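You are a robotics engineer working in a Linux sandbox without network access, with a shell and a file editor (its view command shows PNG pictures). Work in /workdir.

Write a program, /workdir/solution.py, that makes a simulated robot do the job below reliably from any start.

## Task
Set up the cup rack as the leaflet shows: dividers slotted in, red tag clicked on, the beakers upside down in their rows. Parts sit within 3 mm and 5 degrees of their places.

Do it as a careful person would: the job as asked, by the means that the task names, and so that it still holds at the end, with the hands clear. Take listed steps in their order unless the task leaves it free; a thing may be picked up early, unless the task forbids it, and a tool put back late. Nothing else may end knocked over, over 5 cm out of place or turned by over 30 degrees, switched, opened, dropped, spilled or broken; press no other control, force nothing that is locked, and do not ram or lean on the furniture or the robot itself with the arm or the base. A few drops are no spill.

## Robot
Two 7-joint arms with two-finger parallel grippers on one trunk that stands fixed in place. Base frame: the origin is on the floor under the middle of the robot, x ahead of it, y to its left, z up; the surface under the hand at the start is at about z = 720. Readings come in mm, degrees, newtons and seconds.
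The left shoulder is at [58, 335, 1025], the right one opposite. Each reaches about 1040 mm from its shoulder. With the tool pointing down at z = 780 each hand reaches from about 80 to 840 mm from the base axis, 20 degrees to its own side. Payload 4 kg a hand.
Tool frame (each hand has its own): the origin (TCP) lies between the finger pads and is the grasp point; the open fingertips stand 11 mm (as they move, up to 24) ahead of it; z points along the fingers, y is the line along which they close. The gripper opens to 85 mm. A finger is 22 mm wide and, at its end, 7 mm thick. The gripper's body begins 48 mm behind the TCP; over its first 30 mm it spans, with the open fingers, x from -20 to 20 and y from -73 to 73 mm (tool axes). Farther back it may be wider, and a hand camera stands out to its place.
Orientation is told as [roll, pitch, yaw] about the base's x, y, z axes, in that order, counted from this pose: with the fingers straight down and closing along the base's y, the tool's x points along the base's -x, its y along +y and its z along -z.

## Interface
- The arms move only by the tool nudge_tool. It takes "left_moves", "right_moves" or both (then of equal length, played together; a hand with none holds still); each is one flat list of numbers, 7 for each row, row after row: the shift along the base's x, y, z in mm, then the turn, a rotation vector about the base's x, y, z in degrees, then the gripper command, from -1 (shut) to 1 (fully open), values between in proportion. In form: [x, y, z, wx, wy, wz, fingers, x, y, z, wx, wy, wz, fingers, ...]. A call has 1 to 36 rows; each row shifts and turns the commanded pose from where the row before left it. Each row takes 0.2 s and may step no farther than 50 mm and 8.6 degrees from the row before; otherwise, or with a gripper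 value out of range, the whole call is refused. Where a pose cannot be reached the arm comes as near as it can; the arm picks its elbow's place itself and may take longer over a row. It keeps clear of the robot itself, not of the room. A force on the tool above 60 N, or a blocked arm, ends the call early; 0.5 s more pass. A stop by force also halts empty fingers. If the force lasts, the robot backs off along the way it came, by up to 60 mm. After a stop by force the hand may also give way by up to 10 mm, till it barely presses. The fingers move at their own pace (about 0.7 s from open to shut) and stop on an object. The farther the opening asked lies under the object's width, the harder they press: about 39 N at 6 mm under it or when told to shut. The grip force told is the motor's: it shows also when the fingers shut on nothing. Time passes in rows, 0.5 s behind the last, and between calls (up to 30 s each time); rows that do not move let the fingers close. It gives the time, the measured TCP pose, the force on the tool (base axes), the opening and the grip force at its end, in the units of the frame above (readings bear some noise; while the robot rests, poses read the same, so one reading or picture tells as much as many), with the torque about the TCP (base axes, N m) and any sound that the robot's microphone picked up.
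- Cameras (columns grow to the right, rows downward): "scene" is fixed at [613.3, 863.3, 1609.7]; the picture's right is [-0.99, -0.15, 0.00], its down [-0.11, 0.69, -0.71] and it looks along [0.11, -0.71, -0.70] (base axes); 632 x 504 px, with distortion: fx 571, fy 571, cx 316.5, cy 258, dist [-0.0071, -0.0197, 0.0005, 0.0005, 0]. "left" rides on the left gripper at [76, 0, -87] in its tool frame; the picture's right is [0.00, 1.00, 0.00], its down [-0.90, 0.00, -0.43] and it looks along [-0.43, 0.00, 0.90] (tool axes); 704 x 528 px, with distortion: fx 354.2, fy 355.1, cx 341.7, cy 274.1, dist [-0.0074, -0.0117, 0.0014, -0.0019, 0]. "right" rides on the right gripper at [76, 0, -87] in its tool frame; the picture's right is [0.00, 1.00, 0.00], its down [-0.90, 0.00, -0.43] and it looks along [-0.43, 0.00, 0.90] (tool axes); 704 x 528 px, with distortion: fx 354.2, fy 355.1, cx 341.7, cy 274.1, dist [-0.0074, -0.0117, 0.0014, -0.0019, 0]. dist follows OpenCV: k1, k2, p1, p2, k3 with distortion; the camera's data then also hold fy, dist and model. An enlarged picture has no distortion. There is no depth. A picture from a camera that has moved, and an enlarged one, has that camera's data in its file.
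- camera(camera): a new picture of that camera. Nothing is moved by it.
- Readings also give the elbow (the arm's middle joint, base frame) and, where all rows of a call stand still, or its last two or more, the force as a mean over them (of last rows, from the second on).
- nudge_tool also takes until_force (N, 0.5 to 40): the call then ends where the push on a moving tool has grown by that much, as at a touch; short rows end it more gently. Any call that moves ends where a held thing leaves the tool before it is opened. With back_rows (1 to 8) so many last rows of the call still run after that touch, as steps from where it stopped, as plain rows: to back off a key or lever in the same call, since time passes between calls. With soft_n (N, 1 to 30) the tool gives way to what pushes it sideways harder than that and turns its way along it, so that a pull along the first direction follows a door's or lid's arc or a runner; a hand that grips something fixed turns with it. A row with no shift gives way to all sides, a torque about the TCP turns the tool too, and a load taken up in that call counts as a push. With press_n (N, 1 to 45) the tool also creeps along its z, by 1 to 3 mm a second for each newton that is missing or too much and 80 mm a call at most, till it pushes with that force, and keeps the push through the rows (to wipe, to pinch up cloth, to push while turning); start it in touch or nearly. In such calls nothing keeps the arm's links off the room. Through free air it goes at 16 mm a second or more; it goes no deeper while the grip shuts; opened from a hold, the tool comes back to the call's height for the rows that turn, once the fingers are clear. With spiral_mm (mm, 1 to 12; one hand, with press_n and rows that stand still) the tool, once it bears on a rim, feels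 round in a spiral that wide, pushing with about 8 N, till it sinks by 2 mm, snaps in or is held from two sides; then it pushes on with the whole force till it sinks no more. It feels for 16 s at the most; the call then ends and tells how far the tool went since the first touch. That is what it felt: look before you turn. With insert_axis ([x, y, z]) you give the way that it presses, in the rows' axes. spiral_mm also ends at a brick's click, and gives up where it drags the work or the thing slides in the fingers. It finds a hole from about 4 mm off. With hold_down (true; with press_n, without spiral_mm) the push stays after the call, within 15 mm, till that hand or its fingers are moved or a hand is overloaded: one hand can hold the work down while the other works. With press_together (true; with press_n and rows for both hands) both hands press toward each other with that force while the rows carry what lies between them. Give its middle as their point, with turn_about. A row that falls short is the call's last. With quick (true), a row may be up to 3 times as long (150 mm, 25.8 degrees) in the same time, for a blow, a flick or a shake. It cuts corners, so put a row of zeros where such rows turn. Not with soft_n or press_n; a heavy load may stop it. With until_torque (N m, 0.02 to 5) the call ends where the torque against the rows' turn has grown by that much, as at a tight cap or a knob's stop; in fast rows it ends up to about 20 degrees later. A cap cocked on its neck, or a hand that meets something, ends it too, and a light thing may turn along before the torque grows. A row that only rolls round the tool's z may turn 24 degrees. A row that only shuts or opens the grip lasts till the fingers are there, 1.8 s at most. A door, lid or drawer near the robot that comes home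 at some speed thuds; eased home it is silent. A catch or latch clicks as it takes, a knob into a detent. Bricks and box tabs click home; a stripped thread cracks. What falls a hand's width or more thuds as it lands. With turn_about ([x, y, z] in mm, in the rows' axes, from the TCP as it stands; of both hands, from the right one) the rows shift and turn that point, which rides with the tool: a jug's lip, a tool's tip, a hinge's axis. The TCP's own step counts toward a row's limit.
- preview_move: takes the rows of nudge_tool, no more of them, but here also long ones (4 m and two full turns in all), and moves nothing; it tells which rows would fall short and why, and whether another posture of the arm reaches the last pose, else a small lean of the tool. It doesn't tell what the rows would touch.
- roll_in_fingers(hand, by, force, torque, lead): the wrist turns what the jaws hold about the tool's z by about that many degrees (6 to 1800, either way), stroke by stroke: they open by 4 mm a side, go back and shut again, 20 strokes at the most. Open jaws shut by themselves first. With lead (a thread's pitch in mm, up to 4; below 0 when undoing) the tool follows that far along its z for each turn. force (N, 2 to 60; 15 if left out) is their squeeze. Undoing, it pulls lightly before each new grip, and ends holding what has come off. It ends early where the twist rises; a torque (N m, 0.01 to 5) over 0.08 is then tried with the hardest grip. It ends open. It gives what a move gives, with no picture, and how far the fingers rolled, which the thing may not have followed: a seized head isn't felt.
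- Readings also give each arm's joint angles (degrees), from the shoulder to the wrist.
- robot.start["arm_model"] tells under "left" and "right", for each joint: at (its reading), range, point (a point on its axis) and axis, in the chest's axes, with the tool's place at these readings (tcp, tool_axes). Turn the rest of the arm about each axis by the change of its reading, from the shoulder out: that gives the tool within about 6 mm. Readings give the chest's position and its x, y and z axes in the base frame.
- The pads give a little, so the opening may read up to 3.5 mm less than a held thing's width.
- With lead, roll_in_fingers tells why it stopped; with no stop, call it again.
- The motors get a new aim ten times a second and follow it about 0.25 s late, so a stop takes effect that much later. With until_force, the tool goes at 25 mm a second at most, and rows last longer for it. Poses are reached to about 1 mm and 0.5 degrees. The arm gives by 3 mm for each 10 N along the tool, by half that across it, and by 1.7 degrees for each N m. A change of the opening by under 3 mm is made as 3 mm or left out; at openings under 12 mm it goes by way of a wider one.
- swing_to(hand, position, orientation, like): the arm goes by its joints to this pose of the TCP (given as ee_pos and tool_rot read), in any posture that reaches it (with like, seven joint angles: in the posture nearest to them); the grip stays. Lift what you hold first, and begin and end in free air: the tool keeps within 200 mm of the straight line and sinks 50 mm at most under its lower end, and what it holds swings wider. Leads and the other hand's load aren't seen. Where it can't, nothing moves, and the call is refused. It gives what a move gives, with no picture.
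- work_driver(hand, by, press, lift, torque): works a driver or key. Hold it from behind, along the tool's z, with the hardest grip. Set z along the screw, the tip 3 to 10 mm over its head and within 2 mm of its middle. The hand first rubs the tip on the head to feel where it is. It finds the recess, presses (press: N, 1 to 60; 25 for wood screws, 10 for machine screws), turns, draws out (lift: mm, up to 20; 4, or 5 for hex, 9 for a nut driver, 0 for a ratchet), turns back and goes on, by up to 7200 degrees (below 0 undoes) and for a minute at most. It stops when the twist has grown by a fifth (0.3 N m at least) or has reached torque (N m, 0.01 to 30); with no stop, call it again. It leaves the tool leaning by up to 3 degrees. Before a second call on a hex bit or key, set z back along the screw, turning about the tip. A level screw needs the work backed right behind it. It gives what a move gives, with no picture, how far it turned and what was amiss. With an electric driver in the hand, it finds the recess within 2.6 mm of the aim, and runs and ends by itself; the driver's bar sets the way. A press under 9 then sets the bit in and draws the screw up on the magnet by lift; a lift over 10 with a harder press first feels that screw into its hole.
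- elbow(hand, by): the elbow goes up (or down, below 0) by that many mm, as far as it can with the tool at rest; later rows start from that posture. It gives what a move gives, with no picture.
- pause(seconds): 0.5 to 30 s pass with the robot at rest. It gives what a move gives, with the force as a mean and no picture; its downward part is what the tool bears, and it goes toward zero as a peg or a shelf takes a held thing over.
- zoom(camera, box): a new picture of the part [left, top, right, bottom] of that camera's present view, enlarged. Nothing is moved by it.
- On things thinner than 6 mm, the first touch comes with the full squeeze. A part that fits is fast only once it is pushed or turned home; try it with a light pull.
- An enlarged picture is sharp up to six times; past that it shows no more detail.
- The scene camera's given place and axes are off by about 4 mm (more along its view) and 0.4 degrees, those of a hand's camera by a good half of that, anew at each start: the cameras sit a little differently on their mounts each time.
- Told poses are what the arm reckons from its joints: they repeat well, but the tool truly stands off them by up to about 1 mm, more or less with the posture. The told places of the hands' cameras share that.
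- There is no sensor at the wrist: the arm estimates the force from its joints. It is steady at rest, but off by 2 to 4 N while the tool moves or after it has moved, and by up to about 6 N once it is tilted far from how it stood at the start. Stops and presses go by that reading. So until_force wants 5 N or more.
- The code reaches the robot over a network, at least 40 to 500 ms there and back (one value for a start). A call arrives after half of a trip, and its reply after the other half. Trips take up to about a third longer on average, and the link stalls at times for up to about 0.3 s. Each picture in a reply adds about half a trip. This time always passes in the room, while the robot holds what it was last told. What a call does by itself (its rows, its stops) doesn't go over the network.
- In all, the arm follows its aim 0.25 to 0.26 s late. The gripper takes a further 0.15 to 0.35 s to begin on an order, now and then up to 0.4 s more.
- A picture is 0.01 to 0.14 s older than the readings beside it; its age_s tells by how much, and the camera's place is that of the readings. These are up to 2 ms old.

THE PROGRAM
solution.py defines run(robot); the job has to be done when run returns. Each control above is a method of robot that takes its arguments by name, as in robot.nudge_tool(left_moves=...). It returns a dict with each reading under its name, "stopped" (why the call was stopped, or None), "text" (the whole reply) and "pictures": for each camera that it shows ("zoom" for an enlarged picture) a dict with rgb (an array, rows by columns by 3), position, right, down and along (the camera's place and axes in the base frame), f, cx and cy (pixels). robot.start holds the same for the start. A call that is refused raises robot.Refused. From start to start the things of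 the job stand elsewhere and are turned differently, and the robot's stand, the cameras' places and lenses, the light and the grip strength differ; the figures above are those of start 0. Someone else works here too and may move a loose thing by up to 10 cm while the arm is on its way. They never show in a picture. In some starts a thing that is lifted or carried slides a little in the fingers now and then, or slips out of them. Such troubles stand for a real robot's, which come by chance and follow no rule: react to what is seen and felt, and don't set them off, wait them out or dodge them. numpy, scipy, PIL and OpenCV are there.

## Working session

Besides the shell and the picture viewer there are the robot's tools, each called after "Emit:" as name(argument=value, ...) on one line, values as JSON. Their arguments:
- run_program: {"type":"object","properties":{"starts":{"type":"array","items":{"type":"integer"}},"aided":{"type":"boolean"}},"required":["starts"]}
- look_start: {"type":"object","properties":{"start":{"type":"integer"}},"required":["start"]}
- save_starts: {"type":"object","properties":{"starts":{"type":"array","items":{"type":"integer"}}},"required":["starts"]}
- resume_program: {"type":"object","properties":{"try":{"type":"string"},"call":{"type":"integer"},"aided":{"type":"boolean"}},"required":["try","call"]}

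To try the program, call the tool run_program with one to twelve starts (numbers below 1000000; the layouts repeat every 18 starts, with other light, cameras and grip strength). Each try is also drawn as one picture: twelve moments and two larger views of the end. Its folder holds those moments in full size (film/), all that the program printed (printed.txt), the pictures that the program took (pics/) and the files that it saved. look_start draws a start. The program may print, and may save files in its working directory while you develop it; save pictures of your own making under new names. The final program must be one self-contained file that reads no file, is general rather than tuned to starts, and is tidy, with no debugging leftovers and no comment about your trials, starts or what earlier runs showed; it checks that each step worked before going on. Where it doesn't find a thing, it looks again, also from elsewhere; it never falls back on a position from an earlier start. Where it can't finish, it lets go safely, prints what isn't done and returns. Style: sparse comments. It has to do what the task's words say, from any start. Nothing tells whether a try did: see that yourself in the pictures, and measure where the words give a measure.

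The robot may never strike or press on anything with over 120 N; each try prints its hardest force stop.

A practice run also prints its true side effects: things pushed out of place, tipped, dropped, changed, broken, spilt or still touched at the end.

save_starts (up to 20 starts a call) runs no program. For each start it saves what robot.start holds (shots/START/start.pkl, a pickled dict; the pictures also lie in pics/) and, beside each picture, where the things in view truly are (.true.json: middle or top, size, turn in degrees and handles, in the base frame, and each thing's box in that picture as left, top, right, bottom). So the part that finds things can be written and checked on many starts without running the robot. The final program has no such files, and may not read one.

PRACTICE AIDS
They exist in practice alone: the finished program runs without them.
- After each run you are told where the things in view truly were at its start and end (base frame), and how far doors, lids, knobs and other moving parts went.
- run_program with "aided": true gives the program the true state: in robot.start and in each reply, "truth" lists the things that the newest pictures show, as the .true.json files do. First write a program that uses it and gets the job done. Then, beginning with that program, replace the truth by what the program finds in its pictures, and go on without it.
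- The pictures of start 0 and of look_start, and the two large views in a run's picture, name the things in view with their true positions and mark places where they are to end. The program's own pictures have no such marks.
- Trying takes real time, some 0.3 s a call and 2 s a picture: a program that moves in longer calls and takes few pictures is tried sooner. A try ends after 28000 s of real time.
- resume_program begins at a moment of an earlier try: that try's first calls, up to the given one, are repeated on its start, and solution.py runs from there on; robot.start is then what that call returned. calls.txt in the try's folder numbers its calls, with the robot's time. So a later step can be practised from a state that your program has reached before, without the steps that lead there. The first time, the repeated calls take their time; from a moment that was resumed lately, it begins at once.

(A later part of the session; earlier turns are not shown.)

```bash
cd /workdir && cat dev/src/e_plan.py dev/src/f_body.py
```

```text
# ---------------------------------------------------------------- planning

HIGH = TABLE + 100
REACH = 728.0
ELBOW_ROOM = 45.0 * (np.arange(len(BEAD_RADII)) < 8)


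def circles(middles, radii):
    angle = np.radians(np.arange(0, 360, 30))
    ring = np.c_[np.cos(angle), np.sin(angle)]
    return (np.asarray(middles)[:, None, :2] + np.reshape(radii, (-1, 1, 1)) * ring).reshape(-1, 2)


class World:
    """What is known of the things on the table, and the room that the arms may use."""

    def __init__(self, arms):
        self.rack = self.tray = None
        self.loose, self.clips, self.seats = [], [], list(seats())
        self.room = ConvexHull(np.vstack([circles(a.now[0], BEAD_RADII - 15) for a in arms]))
        self.admit([a.shoulder for a in arms])

    def admit(self, places):
        """Walls aren't seen, so the arms keep to where they stood and to the things' surroundings."""
        self.room = ConvexHull(np.vstack([self.room.points[self.room.vertices], circles(places, 125)]))

    def outside(self, points):
        return (points[..., :2] @ self.room.equations[:, :2].T + self.room.equations[:, 2]).max(-1)

    def seated(self):
        return [Part(s.kind, self.rack @ s.pose) for s in self.seats if s.filled]

    def solids(self, without=None):
        solids = [block(np.eye(4), (-2000, 2000), (-2000, 2000), (0, TABLE))] + self.clips
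        solids += [p.solid() for p in self.loose + self.seated() if p is not without]
        solids += [] if self.rack is None else rack_solids(self.rack)
        return solids + ([] if self.tray is None else tray_solids(self.tray))


@functools.cache
def hand_skin(opening):
    return np.vstack([s.skin(4 if s.half[0] < 16 else 6) for s in hand_solids(np.eye(4), opening)])


def hand_gap(pose, opening, solids):
    points = apply(pose, hand_skin(round(opening)))
    points = points[points[:, 2] < HIGH]
    return clearance(points, [s for s in solids if s.distance(pose[:3, 3]) < 220]).min() if len(points) else 20.0


def lifted(pose, hanging=0.0):
    """The pose, raised till the hand and what hangs from it can pass over everything."""
    box = grid((-40, 102), (-75, 75), (-180, -82))
    lowest = apply(pose, np.vstack([box, grid((-12, 12), (-56, 56), [25])]))[:, 2].min()
    return raised(pose, max(0.0, HIGH + hanging - lowest))


@dataclass(eq=False)
class Way:
    """Poses for an arm to pass; planning adds how it gets to the first and the space that it sweeps."""
    arm: Arm
    poses: list
    cost: float = 0.0
    about: object = None
    lead: list = None
    posture: np.ndarray = None
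    beads: np.ndarray = None


def in_reach(arm, poses):
    poses = np.asarray(poses)
    span = np.linalg.norm(poses[:, :3, 3] - WRIST * poses[:, :3, 2] - arm.shoulder, axis=1)
    return span.max() < REACH and span.min() > 280


def clear_of(arm, pose, hanging):
    """The lifted pose, drawn in where the arm would be stretched."""
    pose = lifted(pose, hanging)
    wrist = apply(pose, -WRIST * Z) - arm.shoulder
    spare = np.sqrt(max((REACH - 6) ** 2 - wrist[2] ** 2, 0)) - np.linalg.norm(wrist[:2])
    return frame(min(spare, 0) * unit(wrist * [1, 1, 0])) @ pose


def relaxed(arm, place):
    """An easy pose near the place, with the wrist unwound."""
    away = (np.asarray(place) - arm.shoulder) * [1, 1, 0]
    spot = arm.shoulder + unit(away) * np.clip(np.linalg.norm(away), 420, 640)
    return tool_pose((*spot[:2], np.clip(place[2], HIGH + 80, 1000)), heading(away), 15)


def rests(arm, other):
    """Poses with the hand drawn back, the more to its own side the better."""
    poses = [tool_pose(arm.shoulder * [1, 1, 0] + apply(frame(turn=angle * Z), (radius, 0, z)), angle, 10)
             for angle in range(-70, 71, 10) for radius, z in ((370, 920), (450, 980), (350, 1150))]
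    return [Way(arm, [pose], 4 - np.linalg.norm(pose[:2, 3] - other.shoulder[:2]) / 300) for pose in poses]


def track_costs(world, arm, tracks, obstacle):
    """What each run of joint angles costs (infinite where it isn't safe), and its beads."""
    beads = arm.beads(tracks.reshape(-1, 7)).reshape(*tracks.shape[:2], -1, 3)
    steps = abs(np.diff(tracks, axis=1)).max(-1)
    slack, bend = arm.slack(tracks).min(1), tracks[:, 1:, 3].min(1)
    gaps = clearance(beads, TRUNK) - BEAD_RADII
    stray = (world.outside(beads) + BEAD_RADII + ELBOW_ROOM).max(2)
    stray = stray.max(1) - np.maximum(stray[:, 0], 10)
    low = beads[..., 2] - BEAD_RADII < HIGH - 15
    low[..., 8:14] = False
    if low.any():
        gaps[low] = np.minimum(gaps[low], clearance(beads[low], world.solids()) - np.broadcast_to(BEAD_RADII, low.shape)[low])
    gap = gaps[:, 1:].min((1, 2))
    near = bead_gaps(beads.reshape(-1, *beads.shape[2:]), obstacle).reshape(len(tracks), -1).min(1)
    elbow, wrist = (beads[:, -1, i] - arm.shoulder for i in (3, 7))
    swivel = abs((elbow * unit(np.cross(wrist, Z))).sum(1))
    cost = (0.01 * steps.sum(1) + 0.1 * np.maximum(25 - slack, 0) + 0.05 * np.maximum(25 - gap, 0) + 0.004 * swivel +
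            0.05 * np.maximum(steps.max(1) - 20, 0) + 0.4 * np.maximum(stray, 0) + 0.06 * np.maximum(35 - bend, 0))
    return np.where((slack > 4) & (gap > 0) & (steps.max(1) < 45) & (stray < 40), cost, np.inf), near, beads


def plan(world, ways, arms, firm=False, spare=None, swings=True):
    """The cheapest way that its arm can follow, or None.

    The other arm bars the way if `firm`; otherwise it can be moved aside. The way has to end clear of `spare`.
    """
    ways = sorted((w for w in ways if in_reach(w.arm, w.poses)), key=lambda w: w.cost)
    best = Way(None, [], np.inf)
    for swing, arm in itertools.product((False, True)[:1 + swings], arms):
        own = [w for w in ways if w.arm is arm]
        other = arms[arm is arms[0]]
        for batch in (own[i:i + 30] for i in range(0, min(len(own), 30 if swing else 150), 30)):
            if batch[0].cost + 6 * swing + 1 > best.cost:
                break
            tried, tracks, reached = (swung if swing else led)(arm, batch)
            if not tried:
                continue
            costs, near, beads = track_costs(world, arm, tracks, other.now)
            costs += [w.cost + 6 * swing for w in tried] + np.where(near > min(25, bead_gaps(arm.now, other.now).min() - 2), 0, np.inf if firm else 1.5)
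            if spare is not None:
                costs[bead_gaps(beads[:, -1], spare).min(1) < 40] = np.inf
            k = np.argmin(np.where(reached, costs, np.inf))
            if reached[k] and costs[k] < best.cost:
                best = replace(tried[k], cost=costs[k], beads=beads[k])
    return best if best.arm else None


def led(arm, ways):
    """Each way with straight runs to its start: direct, and through a relaxed pose."""
    up, tried = clear_of(arm, arm.aim, arm.hanging), []
    for way in ways:
        over = clear_of(arm, way.poses[0], arm.hanging)
        via = relaxed(arm, (up[:3, 3] + over[:3, 3]) / 2)
        tried += [replace(way, lead=[up, up, over]), replace(way, lead=[up, via, over])]
    return tried, *arm.trace(np.tile(arm.joints, (len(tried), 1)), np.array([[arm.aim, *w.lead, *w.poses] for w in tried]))


def swung(arm, ways):
    """Each way with a swing into each of the postures at its start."""
    up, *overs = (clear_of(arm, pose, arm.hanging + 50) for pose in [arm.aim] + [w.poses[0] for w in ways])
    postures, valid = arm.postures(np.array(overs))
    valid &= arm.slack(postures) > 10
    tried = [replace(ways[i], lead=[up, overs[i]], posture=postures[i, j]) for i, j in zip(*np.nonzero(valid))]
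    if not tried:
        return [], None, None
    tracks, reached = arm.trace(postures[valid], np.array([[w.lead[1], *w.poses] for w in tried]))
    swings = np.linspace(arm.solve(arm.joints[None], up[None], 6)[0], tracks[:, 0], 12, axis=1)
    tips = arm.chain(swings.reshape(-1, 7))[0][:, 2, 3].reshape(len(tried), -1)
    return tried, np.concatenate([swings, tracks], 1), reached & (tips.min(1) > HIGH + 25 + arm.hanging)


def eye_pose(target, towards, slant, distance, above=0.0):
    """The tool's pose from which its camera sees the target, `above` degrees over the picture's middle."""
    pose = tool_pose(np.zeros(3), towards, slant + CAMERA_LEAN - above)
    sight = tool_pose(np.zeros(3), towards, slant)[:3, 2]
    return placed_at(pose, target - distance * sight - apply(pose, CAMERA))


def aimed(eye, target, towards):
    """The tool's pose with its camera at the eye, heading `towards` and tilted to have the target in good view."""
    x, y, z = local(frame(eye, towards * Z), target)
    roll = np.degrees(np.arctan2(y, np.hypot(x, z)))
    tilt = np.degrees(np.arctan2(x, -z)) + CAMERA_LEAN
    tilt += np.clip(25 - tilt, -18, 8)
    pose = tool_pose(np.zeros(3), towards, tilt) @ frame(turn=(roll - np.clip(roll, -25, 25)) * X)
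    return placed_at(pose, eye - apply(pose, CAMERA))


# ---------------------------------------------------------------- moving and looking

FREE, LADEN, SLOW = (45, 8), (25, 6), (5, 2)
JOINT_STEP = 8.0


class Trouble(Exception):
    """A step did not work."""


class Refusal(Trouble):
    """The robot turned a call down."""


def heard(reply):
    return " ".join(line for line in reply["text"].splitlines() if line.startswith("heard"))


class Body:
    """The robot's arms and cameras."""

    def __init__(self, robot):
        self.robot = robot
        self.arms = [Arm(side, robot.start) for side in SIDES]
        self.world = World(self.arms)

    def other(self, arm):
        return self.arms[arm is self.arms[0]]

    def call(self, name, **arguments):
        try:
            reply = getattr(self.robot, name)(**arguments)
        except self.robot.Refused as refusal:
            raise Refusal(f"{name} was refused: {refusal}") from None
        for arm in self.arms:
            arm.read(reply)
        self.clock = reply.get("clock", 0); self.calls = getattr(self, 'calls', 0) + 1  #DBG
        return reply

    def move(self, arm, poses, pace=FREE, opening=None, **options):
        """Straight runs through the poses; gives the last reply."""
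        arm.opening = arm.opening if opening is None else opening
        grip, rows = float(np.clip(2 * arm.opening / FULL_OPENING - 1, -1, 1)), []
        track = arm.joints[None, None]
        for before, pose in zip([arm.aim, *poses], poses):
            shift, turn = step_between(before, pose)
            count = max(np.linalg.norm(shift) / pace[0], np.linalg.norm(turn) / pace[1])
            # A joint that can't keep up would make the elbow swing out.
            track, _ = arm.trace(track[:, -1], np.array([[before, pose]]))
            steps = abs(np.diff(track[0], axis=0))
            count = int(np.ceil(np.clip(steps.max() * len(steps) / JOINT_STEP, count, 4 * count) - 1e-3))
            rows += [[*map(float, np.r_[shift, turn] / count), grip]] * count if count else []
        rows = rows or [[0.0] * 6 + [grip]]
        for i in range(0, len(rows), 36):
            reply = self.call("nudge_tool", **{f"{arm.side}_moves": sum(rows[i:i + 36], [])}, **options)
            if reply["stopped"]:
                break
        shift, turn = apart(poses[-1], arm.pose)  #DBG
        log(f"  #{self.calls} {self.clock:.1f} move {arm.side} {len(rows)} rows to", poses[-1][:3, 3], "off", arm.pose[:3, 3] - poses[-1][:3, 3], f"{turn:.2f}", "w", arm.width, "F", arm.force, "q", arm.joints.round(), options or "", reply["stopped"] or "", sounds(reply))  #DBG
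        cut_short = reply["stopped"] or "out of reach" in reply["text"] or "press_n" in options
        arm.aim = arm.pose if cut_short else poses[-1]
        return reply

    def reach(self, arm, poses, pace=FREE, opening=None, **options):
        """A move that has to arrive."""
        reply = self.move(arm, poses, pace, opening, **options)
        shift, turn = apart(arm.aim, arm.pose)
        if (shift > 3.5 or turn > 1.5) and np.linalg.norm(arm.force) < 8:
            # A press leaves the commanded pose beyond the measured one.
            arm.aim = arm.pose
            reply = self.move(arm, poses[-1:], SLOW, **options)
        shift, turn = apart(poses[-1], arm.pose)
        if reply["stopped"] or shift > 6 or turn > 3:
            raise Trouble(f"the {arm.side} hand did not arrive ({reply['stopped'] or 'out of reach'})")

    def settle(self, arm, pose):
        """Takes out what the hand is off to the side of the pose."""
        miss = (pose[:3, 3] - arm.pose[:3, 3]) * [1, 1, 0]
        if 0.6 < np.linalg.norm(miss) < 3.5:
            self.move(arm, [frame(0.75 * miss) @ arm.aim], SLOW)

    def approach(self, ways, opening=None):
        """Brings an arm to the start of the best way, after the other has made room; None if no way is open."""
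        way = plan(self.world, ways, self.arms)
        if way and bead_gaps(self.other(way.arm).now, way.beads).min() < 25:
            other = self.other(way.arm)
            if not self.rest(other, way.beads):
                for arm in (other, way.arm, other):
                    self.rest(arm)
                way = plan(self.world, ways, self.arms, firm=True)
        try:
            return way and self.enter(way, opening)
        except Refusal:
            way = plan(self.world, ways, self.arms, firm=True, swings=False)
            return way and self.enter(way, opening)

    def enter(self, way, opening=None):
        arm = way.arm
        pace = LADEN if arm.hanging else FREE
        if way.posture is None:
            self.reach(arm, [*way.lead, way.poses[0]], pace, opening)
            return way
        up, over = way.lead
        self.reach(arm, [up], pace, opening)
        turn = Rotation.from_matrix(over[:3, :3] @ TOOL_DOWN).as_euler("xyz", degrees=True)
        reply = self.call("swing_to", hand=arm.side, position=over[:3, 3].tolist(), orientation=turn.tolist(), like=way.posture.tolist())
        log("  swung", arm.side, way.posture.round(), arm.joints.round(), [l for l in reply["text"].splitlines() if not l.startswith(("left_", "right_", "chest"))])  #DBG
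        arm.aim = arm.pose
        if apart(over, arm.pose)[0] > 10:
            raise Trouble(f"the {arm.side} arm did not swing through")
        self.reach(arm, [way.poses[0]], pace)
        return way

    def rest(self, arm, spare=None):
        """Draws the hand back, clear of the space `spare`; None if it can't."""
        way = plan(self.world, rests(arm, self.other(arm)), self.arms, firm=True, spare=spare)
        return way and self.enter(way)

    def view(self, arm, points=None):
        """A picture from the arm's camera, enlarged to the points if there are any."""
        shift = arm.pose[:3, :3] @ arm.camera_error
        screens = jaw_solids(arm.pose, arm.width) + self.other(arm).solids()
        if points is None:
            return keep(self, View(self.call("camera", camera=arm.side)["pictures"][arm.side], shift, screens))  #DBG
            return View(self.call("camera", camera=arm.side)["pictures"][arm.side], shift, screens)
        pixels = arm.lens.project(local(arm.pose, np.asarray(points) - shift))
        size = np.clip((np.ptp(pixels, axis=0) / arm.lens.size).max(), 1 / 6, 1) * arm.lens.size
        corner = np.clip((pixels.min(0) + pixels.max(0) - size) / 2, 0, arm.lens.size - size)
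        box = [int(v) for v in np.r_[corner, corner + size]]
        return keep(self, View(self.call("zoom", camera=arm.side, box=box)["pictures"]["zoom"], shift, screens))  #DBG
        return View(self.call("zoom", camera=arm.side, box=box)["pictures"]["zoom"], shift, screens)

    def calibrate(self, arm, picture):
        view = View(picture)
        error = camera_error(view, arm.pose, arm.width)
        if error is not None:
            arm.camera_errors.append(error)
            arm.camera_error = np.median(arm.camera_errors, axis=0)
        log("  camera error", arm.side, error, arm.camera_error)  #DBG
        view.shift(inverse(arm.pose))
        arm.lens = view

    def look_down(self, place, distance=370.0):
        """A view of the place from above, by the hand that gets there best; None if neither does."""
        ways = [Way(arm, [eye_pose(place, heading(place - arm.shoulder) + turn, slant, distance, 11)],
                    slant / 4 + abs(turn) / 60 + np.linalg.norm(place - arm.shoulder) / 40)
                for arm in self.arms for turn in (-30, 0, 30) for slant in (0, 10, 20, 30) if not arm.hanging]
        way = self.approach(ways, FULL_OPENING)
        return way and self.view(way.arm)
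```

```bash
cd /workdir && cat dev/src/g_survey.py dev/src/h_grasp.py
```

```text
# ---------------------------------------------------------------- taking stock

DIVIDER_TOP, BEAKER_TOP = TABLE + TRAY_FLOOR + 42, TABLE + TRAY_FLOOR + 74


def densest(view, layer, z):
    """The places within reach where a colour is densest, the best first."""
    image, points = view.flat(layer, frame((500, 0, z)), (500, 1100), 4)
    density = ndimage.gaussian_filter(image * (np.linalg.norm(points[..., :2], axis=-1) < 1050), 18)
    peaks = (density == ndimage.maximum_filter(density, 50)) & (density > 0.04)
    return list(points[peaks][np.argsort(-density[peaks])][:2])


class Survey(Body):
    """Finds the things and keeps the world up to date."""

    def __init__(self, robot):
        super().__init__(robot)
        self.stores, self.tag_places = {}, []

    def loose(self, kinds):
        return [p for p in self.world.loose if p.kind in kinds]

    def missing(self, kinds):
        return sum(s.kind in kinds and not s.filled for s in self.world.seats) - len(self.loose(kinds))

    def in_rack(self, place):
        return self.world.rack is not None and (abs(local(self.world.rack, place)[:2]) < RACK_HALF).all()

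    def scene(self):
        return View(self.call("camera", camera="scene")["pictures"]["scene"])

    def overviews(self):
        """Wide views, each from somewhere else."""
        yield self.scene()
        for arm in self.arms:
            self.rest(arm)
        yield self.scene()
        for arm, angle in itertools.product(self.arms, (0, -45, 45)):
            place = arm.shoulder + apply(frame(turn=angle * Z), (430, 0, 60))
            if self.world.outside(place) < -110 and self.approach([Way(arm, [tool_pose(place, angle, 45)])], FULL_OPENING):
                yield self.view(arm)

    def note(self, place, kinds):
        """Looks at a place and takes over what it shows of these kinds."""
        world, view = self.world, self.look_down(place)
        if view is None:
            return
        self.tag_places = find_tags(view) + self.tag_places
        found = find_beakers(view, BEAKER_TOP) if kinds == ROWS else find_dividers(view, DIVIDER_TOP)
        found = [p for p in found if all(np.linalg.norm(p.place - s.place) > 12 for s in world.seated() if s.kind == p.kind)]
        for old in self.loose(kinds):
            top = apply(old.pose, grid((-old.half[0] - 15, old.half[0] + 15), (-30, 30), [old.half[2]]))
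            if view.shows(top).all() or any(np.linalg.norm(old.place - new.place) < 20 for new in found):
                world.loose.remove(old)
        world.loose += found
        if found:
            world.admit(np.vstack([apply(p.pose, grid((-1, 1), [0], [0]) * max(0, p.half[0] - 40)) for p in found]))
        log("noted", [(p.kind, *p.place.round().astype(int).tolist()) for p in found])  #DBG

    def find_store(self, kinds, layer, z):
        """Finds the beakers or the dividers by their colour and then one by one."""
        for overview in self.overviews():
            self.tag_places += find_tags(overview)
            for place in densest(overview, layer, z):
                self.world.admit([place * [0.9, 0.9, 1]])
                self.note(place, kinds)
                if self.loose(kinds):
                    self.stores[kinds] = np.array([*np.mean([p.place for p in self.loose(kinds)], axis=0)[:2], z])
                    return self.restock(kinds, self.missing(kinds) > 0)
        raise Trouble(f"the {'beakers' if kinds == ROWS else 'dividers'} were not found")

    def restock(self, kinds, anew=True):
        """Looks over their tray, and round it while some are missing."""
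        for shift in ((0, 0), (-90, 0), (0, 120), (90, 0), (0, -90)):
            place = self.stores[kinds] + [*shift, 0]
            if (anew or self.missing(kinds) > 0) and self.world.outside(place) < 0:
                self.note(place, kinds)
                anew = False

    def locate_rack(self, near):
        for shift in ((0, 0), (-80, 0), (0, 120), (0, -120), (80, 0)):
            view = self.look_down(near + [*shift, 0])
            pose = view and find_rack(view)
            log("rack", pose is not None and show(pose))  #DBG
            if pose is not None:
                self.tag_places = find_tags(view) + self.tag_places
                self.world.rack = pose
                return self.world.admit(apply(pose, grid((-100, 100), (-100, 80), [0])))
        raise Trouble("the rack was not found")

    def take_stock(self):
        for arm in self.arms:
            self.calibrate(arm, self.robot.start["pictures"][arm.side])
        self.find_store(ROWS, "is green", BEAKER_TOP - 30)
        self.find_store(DIVIDERS, "is blue", DIVIDER_TOP - 10)
        self.locate_rack((self.stores[ROWS] + self.stores[DIVIDERS]) / 2)
        self.place_tray()

    def place_tray(self):
        """The dividers' tray lies centred under the long ones and the middle one of the five."""
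        dividers, long = self.loose(DIVIDERS), self.loose(["long"])
        if long:
            across = np.median([local(long[0].pose, p.place)[1] for p in dividers])
            self.world.tray = frame((*apply(long[0].pose, across * Y)[:2], TABLE), heading(long[0].pose[:3, 0]) * Z)

    def ground(self, place):
        tray = self.world.tray
        return TABLE + TRAY_FLOOR * (tray is not None and (abs(local(tray, place)[:2]) < TRAY_HALF).all())

    def close_look(self, place, worth=lambda eye: 0):
        """An enlarged, slanting view of the tag's place, from the side that is worth most."""
        ways, solids, around = [], self.world.solids(), place + grid((-24, 0, 24), (-24, 0, 24), [0])
        for arm, azimuth, slant in itertools.product(self.arms, range(0, 360, 30), (15, 30)):
            eye = place - 230 * tool_pose(place, azimuth, slant)[:3, 2]
            cost = 6 * hidden(eye, around, solids).mean() - 4 * worth(eye)
            for turn in (-45, 0, 45):
                pose = aimed(eye, place, heading(place - arm.shoulder) + turn)
                ways.append(Way(arm, [pose], cost + abs(turn) / 45 + 6 * hidden(eye, around, jaw_solids(pose, FULL_OPENING)).mean()))
        way = self.approach(ways, FULL_OPENING)
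        if way is None:
            raise Trouble("the tag's place can't be looked at")
        return self.view(way.arm, place + grid((-30, 30), (-30, 30), [0]))

    def study_tag(self, place):
        """The tag at this place, turned so that its mouth is known; None if it isn't there."""
        level = self.ground(place)
        place = np.array([*place[:2], level + 6])
        view = self.close_look(place)
        tag = find_flat_tag(view, place, level)
        if tag is None:
            return None
        eyes, signs = [], np.zeros(4)
        while True:
            faces = [tag.pose @ frame(turn=90 * k * Y) for k in range(4)]
            signs += mouth_signs(view, faces, self.world.solids())
            eyes.append(view.eye)
            if np.diff(np.sort(signs))[-1] > 1.3 or len(eyes) == 4:
                return Part("tag", faces[signs.argmax()])
            view = self.close_look(tag.place, lambda eye: np.linalg.norm(eye - eyes, axis=1).min() / 150)
            tag.pose, share = fit_part([view], tag, (3, 0.05, 3, 0, 3, 0), (5, 3, 2))
            if share < 0.5:
                return None

    def tag_sightings(self):
        """Places where something like the tag was seen, and then where it is seen anew."""
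        yield from self.tag_places[:1]
        spots = apply(self.world.rack, [(-100, -150, 0), (-280, -80, 0), (0, 120, 0), (220, -130, 0)])
        for view in itertools.chain((self.look_down(spot) for spot in spots if self.world.outside(spot) < 0), self.overviews()):
            yield from find_tags(view)[:2] if view else []

    def find_tag(self):
        world = self.world
        world.loose = [p for p in world.loose if p.kind != "tag"]
        self.tag_places = [p for p in self.tag_places if world.outside(p) < 30]
        for place in self.tag_sightings():
            if world.outside(place) < 30:
                tag = self.study_tag(place)
                if tag:
                    log("tag", show(tag.pose), "mouth", heading(-tag.pose[:3, 2]))  #DBG
                    world.admit([tag.place])
                    world.loose.append(tag)
                    self.tag_places = [tag.place]
                    return tag
        raise Trouble("the tag was not found")


# ---------------------------------------------------------------- grips

@dataclass
class Grip:
    """Openings with which a kind of part is approached, held and squeezed, and the least that shows it is there."""
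    open: float
    held: float
    shut: float
    least: float


GRIPS = {**dict.fromkeys(DIVIDERS, Grip(20, 3, 0, 1)), **dict.fromkeys(ROWS, Grip(58, 47, 38, 41)), "tag": Grip(39, 30, 20, 25)}


def pinch(tip, towards, tilt, kind):
    """The tool's pose with the middle of its fingertips at `tip` when it holds a part of this kind."""
    return tool_pose(tip, towards, tilt) @ frame(-fingertip(GRIPS[kind].held) * Z)


def holds(kind, any_way=False):
    """Poses of the tool in a part's frame, each with its cost."""
    if kind in ROWS:
        for towards, tilt in itertools.product(range(0, 360, 15), (12, 22, 32)):
            yield tilt / 30, pinch(16 * Z, towards, tilt, kind)
    elif kind in DIVIDERS:
        offsets = (0, 34.5, 69) if kind == "long" else (0,)
        for end, tilt, offset, depth in itertools.product((1, -1), (15, 25, 35, 45, 53), offsets, (14, 9)):
            yield tilt / 25 + offset ** 2 / 2000 + (14 - depth) / 5, pinch((-end * offset, 0, 21 - depth), 90 - 90 * end, tilt, kind)
    elif any_way:
        for towards, tilt, rise in itertools.product(range(0, 360, 90), (0, 15, 30, 42), (1.5, 5)):
            tip = apply(frame(turn=towards * Z), (tilt / 5, 0, rise - 6 + 11 * np.sin(np.radians(tilt))))
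            yield tilt / 20 + rise / 3, frame(turn=-90 * X) @ pinch(tip, towards, tilt, kind)
    else:
        for side, tilt in itertools.product((1, -1), (28, 35, 42, 50)):
            tip = (0, 11 * np.cos(np.radians(tilt)) - 7, 11 * np.sin(np.radians(tilt)) - 4.5)
            yield abs(tilt - 42) / 10, frame(turn=-90 * X) @ pinch(tip, 90 * side, side * tilt, kind)


def alike(kind):
    """Turns after which a part looks the same."""
    return [frame(turn=angle * Z) for angle in range(0, 360, 15 if kind in ROWS else 180)]


def tightness(pose, opening, solids):
    gap = hand_gap(pose, opening, solids)
    return np.inf if gap < 1.2 else 4 / gap


def between(a, b, share=0.5, long_way=False):
    shift, turn = step_between(a, b)
    if long_way:
        turn = turn - 360 * unit(turn)
    return placed_at(frame(turn=share * turn) @ a, a[:3, 3] + share * shift)


def aloft(arm, part, pose, hold):
    """The tool's pose when it holds the part high enough over `pose` to cross the rack's rim."""
    tool = raised(pose @ hold, TABLE + RACK_RIM + 12 - (pose[2, 3] - part.half[2]))
    return clear_of(arm, tool, 0) if part.kind == "tag" else tool


def almost_there(part, goal):
    return np.linalg.norm(part.place - goal[:3, 3]) < 8 and part.pose[:3, 2] @ goal[:3, 2] > 0.99


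def transfers(world, arms, part, goals, any_way=False):
    """Ways that bring the part to one of the goals: over it, at it, aloft, halfway, over the goal, at the goal."""
    grip, solids, known = GRIPS[part.kind], world.solids(part), {}

    def cost_at(arm, pose):
        facing = unit(pose[:2, 0]) @ unit(pose[:2, 3] - arm.shoulder[:2]) if part.kind in ROWS else 1.0
        if facing < 0.6 or not in_reach(arm, [pose, raised(pose, 50)]):
            return np.inf
        key = pose.round(2).tobytes()
        if key not in known:
            known[key] = tightness(pose, grip.open, solids)
        return known[key] + 3 * (1 - facing)

    ways, spans = [], [np.linalg.norm(part.place - arm.shoulder) for arm in arms]
    for (arm, span), (cost, hold) in itertools.product(zip(arms, spans), holds(part.kind, any_way)):
        grasp = part.pose @ hold
        cost += cost_at(arm, grasp) + (span - min(spans)) / 60
        for extra, goal in goals if cost < np.inf else []:
            total = cost + extra + cost_at(arm, goal @ hold)
            if total < np.inf:
                up, over = aloft(arm, part, part.pose, hold), aloft(arm, part, goal, hold)
                if almost_there(part, goal):
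                    up, over = raised(grasp, 7), raised(goal @ hold, 7)
                for long_way in (False, True)[:1 + (apart(up, over)[1] > 120)]:
                    halfway = between(up, over, long_way=long_way)
                    halfway = lifted(halfway) if part.kind == "tag" else halfway
                    ways.append(Way(arm, [clear_of(arm, raised(grasp, 40), 0), grasp, up, halfway, over, goal @ hold], total, (part, goal, hold)))
    return ways


def headroom(world, part, hold, poses):
    """How much higher than these poses the part has to be carried to pass everything."""
    solids = world.solids(part)
    points = np.vstack([apply(inverse(hold), part.solid(np.eye(4)).skin(7)), hand_skin(round(GRIPS[part.kind].held))[::5]])
    swept = np.vstack([apply(between(a, b, t), points) for a, b in zip(poses, poses[1:]) for t in np.linspace(0, 1, 12)])
    swept = swept[swept[:, 2] < HIGH]
    return next((rise for rise in (0, 10, 20) if not len(swept) or clearance(swept + rise * Z, solids).min() > 7), 30)
```

```bash
cd /workdir && cat dev/src/i_job.py dev/x_all.py dev/x_dbg.py dev/lib.py dev/build.py dev/rep.py dev/sim.py
```

```text
# ---------------------------------------------------------------- the job

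# Expected errors along and about a part's own axes: as it stands, as it is held, as it sits in the rack.
STANDING = {**dict.fromkeys(DIVIDERS, (4, 3, 0.3, 0, 0, 1)), **dict.fromkeys(ROWS, (4, 4, 2, 0, 0, 0)), "tag": (3, 0.1, 3, 0, 3, 0)}
HELD = {**dict.fromkeys(DIVIDERS, (6, 0.7, 6, 0.2, 5, 0.3)), **dict.fromkeys(ROWS, (4, 4, 2, 0, 0, 0)), "tag": (1, 3, 3, 8, 0.5, 0.5)}
SEATED = {**dict.fromkeys(DIVIDERS, (0.2, 0.5, 4, 0.5, 2, 0.2)), **dict.fromkeys(ROWS, (4, 4, 0.5, 0, 0, 0)), "tag": (2, 2, 3, 2, 2, 2)}
DOWN = [0.0, 0.0, -1.0]


@dataclass(eq=False)
class Load:
    """A part in the fingers: the tool's pose in its frame, where it came from and the poses that it is carried through."""
    arm: Arm
    part: Part
    hold: np.ndarray
    origin: np.ndarray
    width: float
    path: list

    @property
    def held(self):
        return self.arm.width > self.width - (1.2 if self.part.kind in DIVIDERS else 4)


class Job(Survey):
    def __init__(self, robot):
        super().__init__(robot)
        self.load = None

    def refit_rack(self, view, screens=()):
        """The rack as this view shows it; its mesh may mislead the fit by one square."""
        world = self.world
        screens = [p.solid() for p in world.loose + world.seated()] + list(screens)
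        pose, share = fit_rack(view, world.rack, screens)
        if share < 0.65:
            starts = [world.rack @ frame(shift) for shift in grid(*[(-13, -6.5, 0, 6.5, 13)] * 2, [0])]
            pose, share = max((fit_rack(view, start, screens) for start in starts), key=lambda f: f[1])
        log("  rack", show(pose), f"share {share:.2f}")  #DBG
        return pose if share > 0.5 else None

    def take(self, ways):
        """Picks a part up and brings it over its goal; gives that goal."""
        way = ways and self.approach(ways, GRIPS[ways[0].about[0].kind].open)
        if not way:
            raise Trouble("no arm can get at it")
        world, arm, (part, goal, hold) = self.world, way.arm, way.about
        grip, screens = GRIPS[part.kind], [p.solid() for p in world.loose if p is not part]
        pose, share = fit_part([self.view(arm)], part, STANDING[part.kind], (6, 4, 2), screens)
        log("take", part.kind, arm.side, f"cost {way.cost:.1f}", show(part.pose), "->", show(pose), f"share {share:.2f}")  #DBG
        if share < 0.55:
            raise Trouble("it is no longer where it was")
        part.pose, grasp = pose, pose @ hold
        self.reach(arm, [raised(grasp, 30)])
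        self.reach(arm, [grasp], SLOW, until_force=8)
        self.move(arm, [grasp], opening=grip.shut)
        if not grip.least < arm.width < grip.held + 2.5:
            raise Trouble("the fingers did not close on it")
        rise = 0 if almost_there(part, goal) else headroom(world, part, hold, way.poses[2:5])
        up, halfway, over = (raised(p, rise) for p in way.poses[2:5])
        up = frame((grasp - way.poses[1])[:3, 3] * [1, 1, 0]) @ up
        world.loose.remove(part)
        if part.kind in DIVIDERS:
            world.clips.append(block(part.pose, (-80, 80), (-8, 8), (-21, -7)))
        log("  gripped at", self.clock)  #DBG
        self.load, arm.hanging = Load(arm, part, inverse(pose) @ arm.pose, pose, arm.width, [up, halfway, over]), 2 * part.half[2]
        self.reach(arm, [raised(grasp, min(15, up[2, 3] - grasp[2, 3]))], SLOW)
        self.reach(arm, [up, halfway, over], LADEN)
        return goal

    def side_view(self, arm, points, across):
        """An enlarged view of the points by the other hand, roughly along `across`."""
        other, target = self.other(arm), points.mean(0)
        screens = arm.solids() + self.world.solids()

        def drawback(eye):
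            sight = unit(target - eye)
            return 10 * hidden(eye, points, screens, 2).mean() + 6 * (1 - abs(sight @ across)) + np.linalg.norm(target - eye) / 200

        ways = []
        for azimuth, slant, distance in itertools.product(range(0, 360, 15), (45, 58, 70), (260, 350, 450, 600)):
            eye = target - distance * tool_pose(target, azimuth, slant)[:3, 2]
            poses = [aimed(eye, target, azimuth + turn) for turn in (-22, 0, 22)]
            poses = [p for p in poses if in_reach(other, [p]) and lifted(p)[2, 3] == p[2, 3]]
            ways += [Way(other, [p], cost) for cost in ([drawback(eye)] if poses else []) for p in poses]
        way = plan(self.world, ways, self.arms, firm=True, spare=np.vstack([arm.now, arm.now - 60 * Z]), swings=False)
        pixel = other.lens.project(local(other.pose, target))
        aiming = (abs(pixel / other.lens.size - [0.5, 0.35]) < 0.3).all()
        log("  side view", way and (way.poses[0][:3, 3], round(way.cost, 1)), "now", aiming, round(drawback(apply(other.pose, CAMERA)), 1))  #DBG
        if way and not (aiming and drawback(apply(other.pose, CAMERA)) < way.cost):
            self.enter(way, FULL_OPENING)

    def rack_views(self, arm, part):
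        """Views of a part near the rack, which is measured anew: the hand's own, and for flat parts the other's."""
        world, views = self.world, [self.view(arm)]
        rack = self.refit_rack(views[0], [part.solid()])
        if rack is None:
            raise Trouble("the rack is no longer where it was")
        world.rack = rack
        if part.kind not in ROWS:
            points = apply(part.pose, corners(part.kind))
            view = self.view(self.other(arm), np.vstack([points + 25 * Z, points - 50 * Z]))
            seen = self.refit_rack(view, [part.solid()])
            if seen is not None:
                view.shift(rack @ inverse(seen))
                views.append(view)
        return views

    def sight_held(self):
        """Measures how the part sits in the fingers."""
        load, arm, part = self.load, self.load.arm, self.load.part
        part.pose = arm.pose @ inverse(load.hold)
        if part.kind not in ROWS:
            self.side_view(arm, apply(part.pose, corners(part.kind)), arm.pose[:3, 1])
        pose, share = fit_part(self.rack_views(arm, part), part, HELD[part.kind], (8, 5, 3, 1.5))
        log("  held", show(inverse(part.pose) @ pose), f"share {share:.2f}")  #DBG
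        if share < 0.45 or not load.held:
            raise Trouble("it is not in the fingers as it should be")
        part.pose, load.hold = pose, inverse(pose) @ arm.pose

    def lower(self, target, by, force):
        """Lowers the held part towards a height over its target; gives the height at which it ends."""
        arm = self.load.arm
        self.move(arm, [raised(arm.aim, target[2, 3] + by - arm.aim[2, 3])], SLOW, until_force=force)
        if not self.load.held:
            raise Trouble("it left the fingers")
        return arm.pose[2, 3] - target[2, 3]

    def feel_in(self, target):
        """Feels for the slot under the part; gives the height at which it ends."""
        arm = self.load.arm
        self.move(arm, [arm.aim], press_n=12, spiral_mm=3, insert_axis=DOWN)
        return arm.pose[2, 3] - target[2, 3]

    def press_home(self):
        """Pushes the tag harder and harder, giving way to the side, till it is heard to snap."""
        arm = self.load.arm
        start, idle = arm.aim, arm.force
        for _ in range(10):
            push = arm.force - idle
            reply = self.move(arm, [frame((*0.15 * push[:2], -3)) @ arm.aim], (1.5, 2))
            snapped = any(word in heard(reply) for word in ("snap", "click"))
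            if snapped or reply["stopped"] or arm.force[2] - idle[2] > 50:
                break
        self.move(arm, [placed_at(start, arm.pose[:3, 3])], SLOW)
        return snapped

    def insert(self, goal):
        """Lowers the held part into its seat; tells whether it went home."""
        arm, kind = self.load.arm, self.load.part.kind
        target = goal @ self.load.hold
        height = arm.aim[2, 3] - target[2, 3]
        over = raised(target, min(height, 25 if kind == "tag" else 52))
        self.reach(arm, [raised(target, height), over], LADEN)
        if kind in ROWS:
            if height > 10 and self.lower(target, 6, 8) > 9:
                return False
            self.settle(arm, target)
            return self.lower(target, -3, 7) < 6
        self.settle(arm, over)
        height = self.lower(target, -2, 8)
        for _ in range(2):
            height = self.feel_in(target) if height > 8 else height
        log("  height", height)  #DBG
        return height <= 8 and (self.press_home() if kind == "tag" else self.lower(target, -8, 18) < 7)

    def release(self, arm, kind):
        push = arm.pose[2, 3] - arm.aim[2, 3]
        if push > 3:
            self.move(arm, [raised(arm.aim, push - 1.5)], SLOW)
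        self.move(arm, [arm.aim], opening=GRIPS[kind].open)
        self.load, arm.hanging = None, 0.0
        self.reach(arm, [raised(arm.aim, 30)], (10, 2))
        self.reach(arm, [clear_of(arm, raised(arm.aim, 10), 0)])

    def set_down(self, goal):
        """Lets the held part go on the table or a tray."""
        arm, kind = self.load.arm, self.load.part.kind
        target = goal @ self.load.hold
        self.reach(arm, [raised(target, arm.aim[2, 3] - target[2, 3]), raised(target, 25)], LADEN, until_force=10)
        if self.lower(target, -2, 7) > 8 and kind in DIVIDERS:
            self.feel_in(target)
        self.release(arm, kind)

    def ways_to(self, seat, parts):
        goals = [(0.0, self.world.rack @ seat.pose @ turn) for turn in alike(seat.kind)]
        return [way for part in parts for way in transfers(self.world, self.arms, part, goals)]

    def effort(self, seat, tag):
        way = plan(self.world, self.ways_to(seat, [tag]), self.arms)
        return way.cost if way else np.inf

    def ready_tag(self, seat):
        """Finds the tag, and lays it otherwise if it can't well be brought onto the tongue as it lies."""
        world = self.world
        for _ in range(3):
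            tag = self.find_tag()
            effort = self.effort(seat, tag)
            log("effort", effort)  #DBG
            if effort < 10:
                return
            world.loose.remove(tag)
            spots = [tag.place] + [np.array([x, y, TABLE + 6]) for x, y, _ in apply(world.rack, grid((-90, -20, 25), [-150], [0]))]
            spots = [p for p in spots if clearance(p + 10 * Z, world.solids()[1:]) > 12 or p is spots[0]]
            poses = [frame(spot, (heading(world.rack[:3, 0]) + turn) * Z) @ frame(turn=90 * X) for spot in spots for turn in range(0, 360, 30)]
            efforts = [self.effort(seat, Part("tag", pose)) for pose in poses]
            world.loose.append(tag)
            log("efforts", np.reshape(efforts, (-1, 12)))  #DBG
            goals = [(efforts[k], poses[k]) for k in np.argsort(efforts)[:10] if efforts[k] < effort - 2]
            if not goals:
                return
            goal = self.take(transfers(world, self.arms, tag, goals, any_way=True))
            self.tag_places = [goal[:3, 3]]
            self.set_down(goal)

    def fill(self, seat):
        world = self.world
        if seat.kind == "tag":
            self.ready_tag(seat)
        parts = self.loose([seat.kind])
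        strays = [p for p in parts if self.in_rack(p.place)]
        inside = inverse(world.rack) @ self.take(self.ways_to(seat, strays or parts))
        arm, part = self.load.arm, self.load.part
        for _ in range(3):
            over = arm.aim
            self.sight_held()
            if self.insert(world.rack @ inside):
                break
            self.reach(arm, [raised(arm.aim, over[2, 3] - arm.aim[2, 3])], (10, 2))
        else:
            raise Trouble("it does not go in")
        self.release(arm, seat.kind)
        part.pose = world.rack @ inside
        views = self.rack_views(arm, part)
        part.pose = world.rack @ inside
        pose, share = fit_part(views, part, SEATED[seat.kind], (6, 4, 2), [] if seat.kind in ROWS else world.solids())
        shift, turn = apart(part.pose, pose)
        log("seated", seat.name, show(inverse(world.rack @ seat.pose) @ pose), f"share {share:.2f}")  #DBG
        if share < 0.5:
            raise Trouble("it is not to be seen in its place")
        if seat.kind in ROWS and shift > 1.9:
            part.pose = pose
            world.loose.append(part)
            return
        seat.filled = True

    def clear_hands(self):
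        """Puts back what is still held, and lifts the open hands."""
        load = self.load
        if load and load.held:
            arm = load.arm
            passed = np.argmin([np.dot(apart(arm.aim, pose), (1, 3)) for pose in load.path])
            self.reach(arm, [raised(arm.aim, max(0, load.path[passed][2, 3] - arm.aim[2, 3])), *load.path[passed::-1]], LADEN)
            self.set_down(load.origin)
        elif load:
            self.release(load.arm, load.part.kind)
        for arm in self.arms:
            if lifted(arm.aim)[2, 3] > arm.aim[2, 3] + 1:
                self.move(arm, [arm.aim], opening=min(max(arm.opening, arm.width + 10), FULL_OPENING))
                self.reach(arm, [raised(arm.aim, 20), clear_of(arm, raised(arm.aim, 25), 0)], LADEN)

    def recover(self, seat):
        self.clear_hands()
        self.locate_rack(self.world.rack[:3, 3])
        if seat.kind != "tag":
            kinds = ROWS if seat.kind in ROWS else DIVIDERS
            self.note(self.world.rack[:3, 3] + 60 * Z, kinds)
            self.restock(kinds)

    def complete(self, seat):
        troubled = False
        for _ in range(6):
            try:
                if troubled:
                    self.recover(seat)
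                self.fill(seat)
                troubled = False
            except Trouble as trouble:
                print(f"{seat.name}: {trouble}")
                log(f"TROUBLE {seat.name}: {trouble}")  #DBG
                troubled = True
            if seat.filled:
                return
        raise Trouble(f"the {seat.name} could not be put in")

def audit(job):
    """true errors, in aided runs"""
    w = job.world
    view = job.look_down(w.rack[:3, 3] + 60 * Z)
    arm = min(job.arms, key=lambda a: np.linalg.norm(apply(a.pose, CAMERA) - view.eye))
    rack = job.refit_rack(view)
    truth = {}
    for x in (-70, 70):
        pts = apply(w.rack, grid((x - 50, x + 50), (-90, 90), [80]))
        px = view.project(pts)
        r = job.call("zoom", camera=arm.side, box=[int(v) for v in np.r_[np.maximum(px.min(0), 0), np.minimum(px.max(0), view.size - 1)]])
        t = r.get("truth") or []
        for k in (t.get("things", []) if isinstance(t, dict) else t): truth[tuple(k["centre"])] = k
    div = [np.array(c) for c, k in truth.items() if "divider" in k["name"]]
    if len(div) == 5:
        true = frame((*np.mean(div, 0)[:2], TABLE), heading(w.rack[:3, 0]) * Z)
        out = []
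        for s in w.seats[6:]:
            p, share = fit_part([view], Part(s.kind, rack @ s.pose), SEATED[s.kind], (6, 4, 2))
            mine = local(rack @ s.pose, p[:3, 3])[:2]
            c = min((local(true @ s.pose, c) for c, k in truth.items() if "beaker" in k["name"]), key=np.linalg.norm)
            out.append(f"{np.linalg.norm(c):.1f}")
            log("audit", s.name, "true", c, "mine", mine)
        log("TRUE", " ".join(out))

def run(robot):
    import traceback, sys
    try:
        job = begin(robot)
        for seat in job.world.seats:
            if not seat.filled:
                checkpoint(job)
                job.complete(seat)
        audit(job)
        for arm in job.arms:
            job.rest(arm)
    except Exception:
        traceback.print_exc(file=sys.stdout)

import pickle as _pk, copy as _cp
def _plain(o):
    if isinstance(o, (list, tuple)): return type(o)(map(_plain, o))
    if isinstance(o, dict): return {k: _plain(v) for k, v in o.items()}
    if isinstance(o, ConvexHull): return {'__hull': o.points}
    if type(o).__name__ in ('Part', 'Seat', 'Solid', 'World', 'Arm', 'View', 'Job'):
        return {'__c': type(o).__name__, 'd': {k: _plain(v) for k, v in o.__dict__.items() if k not in ('robot', 'rgb', 'layers')}}
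    return o
def _rich(o):
    if isinstance(o, (list, tuple)): return type(o)(map(_rich, o))
    if isinstance(o, dict):
        if '__hull' in o: return ConvexHull(o['__hull'])
        if '__c' in o:
            x = object.__new__(globals()[o['__c']]); x.__dict__.update(_rich(o['d'])); return x
        return {k: _rich(v) for k, v in o.items()}
    return o
def checkpoint(job):
    _pk.dump(_plain(job), open(f'state_{job.calls:03d}.pkl', 'wb')); log(f'CHECKPOINT {job.calls}')
_fit, _fits = fit, [0]
def fit(sight, pose, freedom, reaches):
    out, share = _fit(sight, pose, freedom, reaches)
    for view, edges in sight(out):
        if getattr(view, 'n', None) is None or not len(edges.points): continue
        if not hasattr(view, 'im'): view.im = np.ascontiguousarray(view.rgb[..., ::-1]).astype(np.uint8)
        for u, v in view.project(apply(out, edges.points)):
            cv2.circle(view.im, (int(u * 16), int(v * 16)), 9, (0, 255, 255) if edges.layer != 'log' else (0, 0, 255), -1, cv2.LINE_AA, 4)
        cv2.imwrite(f'fit_{view.n:03d}.jpg', view.im, [cv2.IMWRITE_JPEG_QUALITY, 92])
    return out, share
def begin(robot):
    if globals().get('STATE'):
        import base64
        job = _rich(_pk.loads(base64.b64decode(STATE))); job.robot = robot
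        for a in job.arms: a.read(robot.start)
        return job
    job = Job(robot)
    job.take_stock()
    return job
import glob,json,pickle,sys,os,time
for f in sorted(glob.glob('/workdir/dev/src/*.py')): exec(compile(open(f).read(),f,'exec'))
sys.path.insert(0,'/workdir/dev')
from mont import mont
from base import load
def yaw(P): return round(float(heading(P[:3,0])),2)
def draw(view,items,im=None,s=1):
    if im is None:
        im=np.ascontiguousarray(view.rgb[...,::-1]).astype(np.uint8)
        if s!=1: im=cv2.resize(im,None,fx=s,fy=s,interpolation=cv2.INTER_CUBIC)
    for pts,c in items:
        for u,v in (view.project(pts)+0.5)*s-0.5:
            if abs(u)<5000 and abs(v)<5000: cv2.circle(im,(int(u*16),int(v*16)),10,c,-1,cv2.LINE_AA,4)
    return im
def part_pts(view,p):
    e=ring_edges(p.kind) if p.kind in ROWS else outline(view,p.kind,p.pose)
    return apply(p.pose,e.points)
def offline(path, joints=None):
    d=pickle.load(open(path,'rb'))
    class R:
        start=d['start']
        class Refused(Exception): pass
    b=(globals().get('Job') or Survey)(R)
    w=b.world
    w.rack,w.tray=d['rack'],d['tray']; w.loose=[Part(k,p) for k,p in d['loose']]; w.room=ConvexHull(d['room'])
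    for a,q in zip(b.arms,joints or d['joints']): setq(a,q)
    return b
def setq(a,q):
    a.joints=np.array(q,float); a.pose=a.aim=a.chain(a.joints[None])[0][0]
def why(b,ways):
    for arm in b.arms:
        own=[w for w in ways if w.arm is arm and in_reach(arm,w.poses)]
        if not own: continue
        tried,tr,reached=led(arm,own)
        o=b.other(arm)
        c,near,beads=track_costs(b.world,arm,tr,o.beads(o.joints))
        for k,w in enumerate(tried):
            print(arm.side,w.poses[0][:3,3].round(),k%2,'reach',reached[k],'cost %.1f'%c[k],'near %.0f'%near[k],'slack %.0f'%arm.slack(tr[k]).min(),'room %.0f'%(-b.world.outside(beads[k])+15-BEAD_RADII).min(),'trunk %.0f'%(TRUNK[0].distance(beads[k])-BEAD_RADII).min(),'step %.0f'%abs(np.diff(tr[k],axis=0)).max(),tr[k,-1].round())
exec(open('/workdir/dev/x_dbg.py').read().split('def checkpoint')[0])
def state(run,i=-1):
    return _rich(pickle.load(open(sorted(glob.glob(f'/workdir/runs/{run}/state_*.pkl'))[i],'rb')))
def desc(w):
    e=lambda p: Rotation.from_matrix(p[:3,:3]@np.diag([1.,-1,-1])).as_euler('ZYX',degrees=True)[:2].round()
    return w and f"{w.arm.side[0]} c{w.cost:.1f} {e(w.poses[1])}->{e(w.poses[-1])} at {w.poses[-1][:3,3].round()}{' SWING' if w.posture is not None else ''}"
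log=print
import re
def joints_at(job,run,call):
    for l in open(f'/workdir/runs/{run}/log.txt'):
        if l.startswith('  #') and 'q [' in l:
            if int(l[3:].split()[0])>call: break
            setq(job.arms['right' in l[:30]],[float(x) for x in re.search(r'q \[(.*?)\]',l).group(1).split()])
import glob,sys,re,base64
args=sys.argv[1:]
final='--final' in args
state=[a for a in args if a.endswith('.pkl')]
extra=[a for a in args if a.endswith('.py')]
s=''.join(open(f).read() for f in sorted(glob.glob('/workdir/dev/src/*.py'))+([] if final else ['/workdir/dev/x_dbg.py'])+extra)
if final: s=''.join(l for l in s.splitlines(True) if not l.rstrip().endswith('#DBG'))
if state: s+='\nSTATE = %r\n'%base64.b64encode(open(state[0],'rb').read())
compile(s,'solution.py','exec')
open('/workdir/solution.py','w').write(s)
print(len(s.splitlines()),'lines')
import sys,glob,re
for d in sorted(sum([glob.glob(f'/workdir/runs/{a}*') for a in sys.argv[1:]],[])):
    L=open(d+'/log.txt').read().splitlines()
    print('==',d.split('/')[-1], [l for l in L if l.startswith('  #')][-1][:14])
    offs=[]; g=0
    for i,l in enumerate(L):
        if l.startswith('seated'):
            v=eval(re.search(r'\[.*?\]',l).group(0)); sh=float(l[-4:])
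            n=l.split(' [')[0][7:]
            offs.append(f"{n.split()[0][0]}{n.split()[1][0] if 'beaker' not in n else ''}{(v[0]**2+v[1]**2)**.5:.1f}"+(f"/z{v[2]:.1f}" if 'beaker' not in n else '')+(f"({sh})" if sh<0.8 else ''))
        if l.startswith('  gripped'): g=float(l.split()[-1])
        if 'left the tool' in l and l.startswith('  #'): print('    slip after',round(float(l.split()[1])-g,1),'s')
        if 'it sank and bears' in l: offs.append('SPIRAL'); continue
        if l.startswith(('TROUBLE','TRUE')) and 'left the tool' not in l or l.startswith('  #') and 'left the tool' in l or ('heard' in l and 'snap' not in l) or (l.startswith('  #') and 'stopped' in l and 'as much as was asked' not in l):
            print('   ',re.sub(r'q \[.*?\]','',l)[:200])
        if l.startswith('  held'):
            v=eval(re.search(r'\[.*?\]',l).group(0)); r=eval(re.findall(r'\[.*?\]',l)[1])
            if max(map(abs,v))>3.5 or max(map(abs,r))>3 or float(l[-4:])<0.75: print('   ',l)
    print('   ',' '.join(offs))
    p=open(d+'/printed.txt').read()
    if 'Traceback' in p: print('   ',p.strip().splitlines()[-3:])
exec(open('/workdir/dev/lib.py').read())
def worldfile(k):
    return sorted(glob.glob(f'/workdir/runs/01[01]_start{k}/world.pkl'))[-1]
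def follow(b,way):
    arm=way.arm
    if way.posture is not None: q=way.posture; path=[way.lead[1],*way.poses]
    else: q=arm.joints; path=[arm.aim,*way.lead,*way.poses]
    tr,ok=arm.trace(q[None],np.array([path]))
    setq(arm,tr[0,-1]); return tr[0]
def desc(w):
    e=lambda p: Rotation.from_matrix(p[:3,:3]@np.diag([1.,-1,-1])).as_euler('ZYX',degrees=True)[:2].round()
    return f"{w.arm.side[0]} c{w.cost:.1f} {e(w.poses[1])}->{e(w.poses[-1])}{' SWING' if w.posture is not None else ''}"
if __name__=='__main__':
  for k in map(int,sys.argv[1:]):
    b=offline(worldfile(k)); w=b.world
    # drop duplicates
    keep=[]
    for p in w.loose:
        if all(np.linalg.norm(p.place-q.place)>30 for q in keep): keep.append(p)
    w.loose=keep
    print('==',k,len(w.loose)); t0=time.time()
    for seat in w.seats:
        ways=[]
        t=time.time()
        for part in b.loose([seat.kind]):
            ways+=transfers(w,b.arms,part,[(0,w.rack@seat.pose@s) for s in alike(seat.kind)])
        t1=time.time()
        way=plan(w,ways,b.arms)
        if way is None:
            print('  ',seat.name,'NONE',len(ways)); seat.filled=True
            if b.loose([seat.kind]): w.loose.remove(b.loose([seat.kind])[0])
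            continue
        o=b.other(way.arm)
        if bead_gaps(o.beads(o.joints), way.beads).min() < 25:
            r=plan(w,rests(o,way.arm),b.arms,firm=True,spare=way.beads)
            if r is None: print('   no rest')
            else: follow(b,r)
        tr=follow(b,way)
        setq(way.arm,way.arm.solve(way.arm.joints[None],raised(way.poses[-1],50)[None],5)[0][0])
        (way.cost>6 or seat.kind=='tag' or len(sys.argv)==2) and print('  ',seat.name,desc(way),tr[-1].round().astype(int),'slack',round(way.arm.slack(tr).min()),len(ways),f'{t1-t:.1f}+{time.time()-t1:.1f}s')
        w.loose.remove(way.about[0]); seat.filled=True
```

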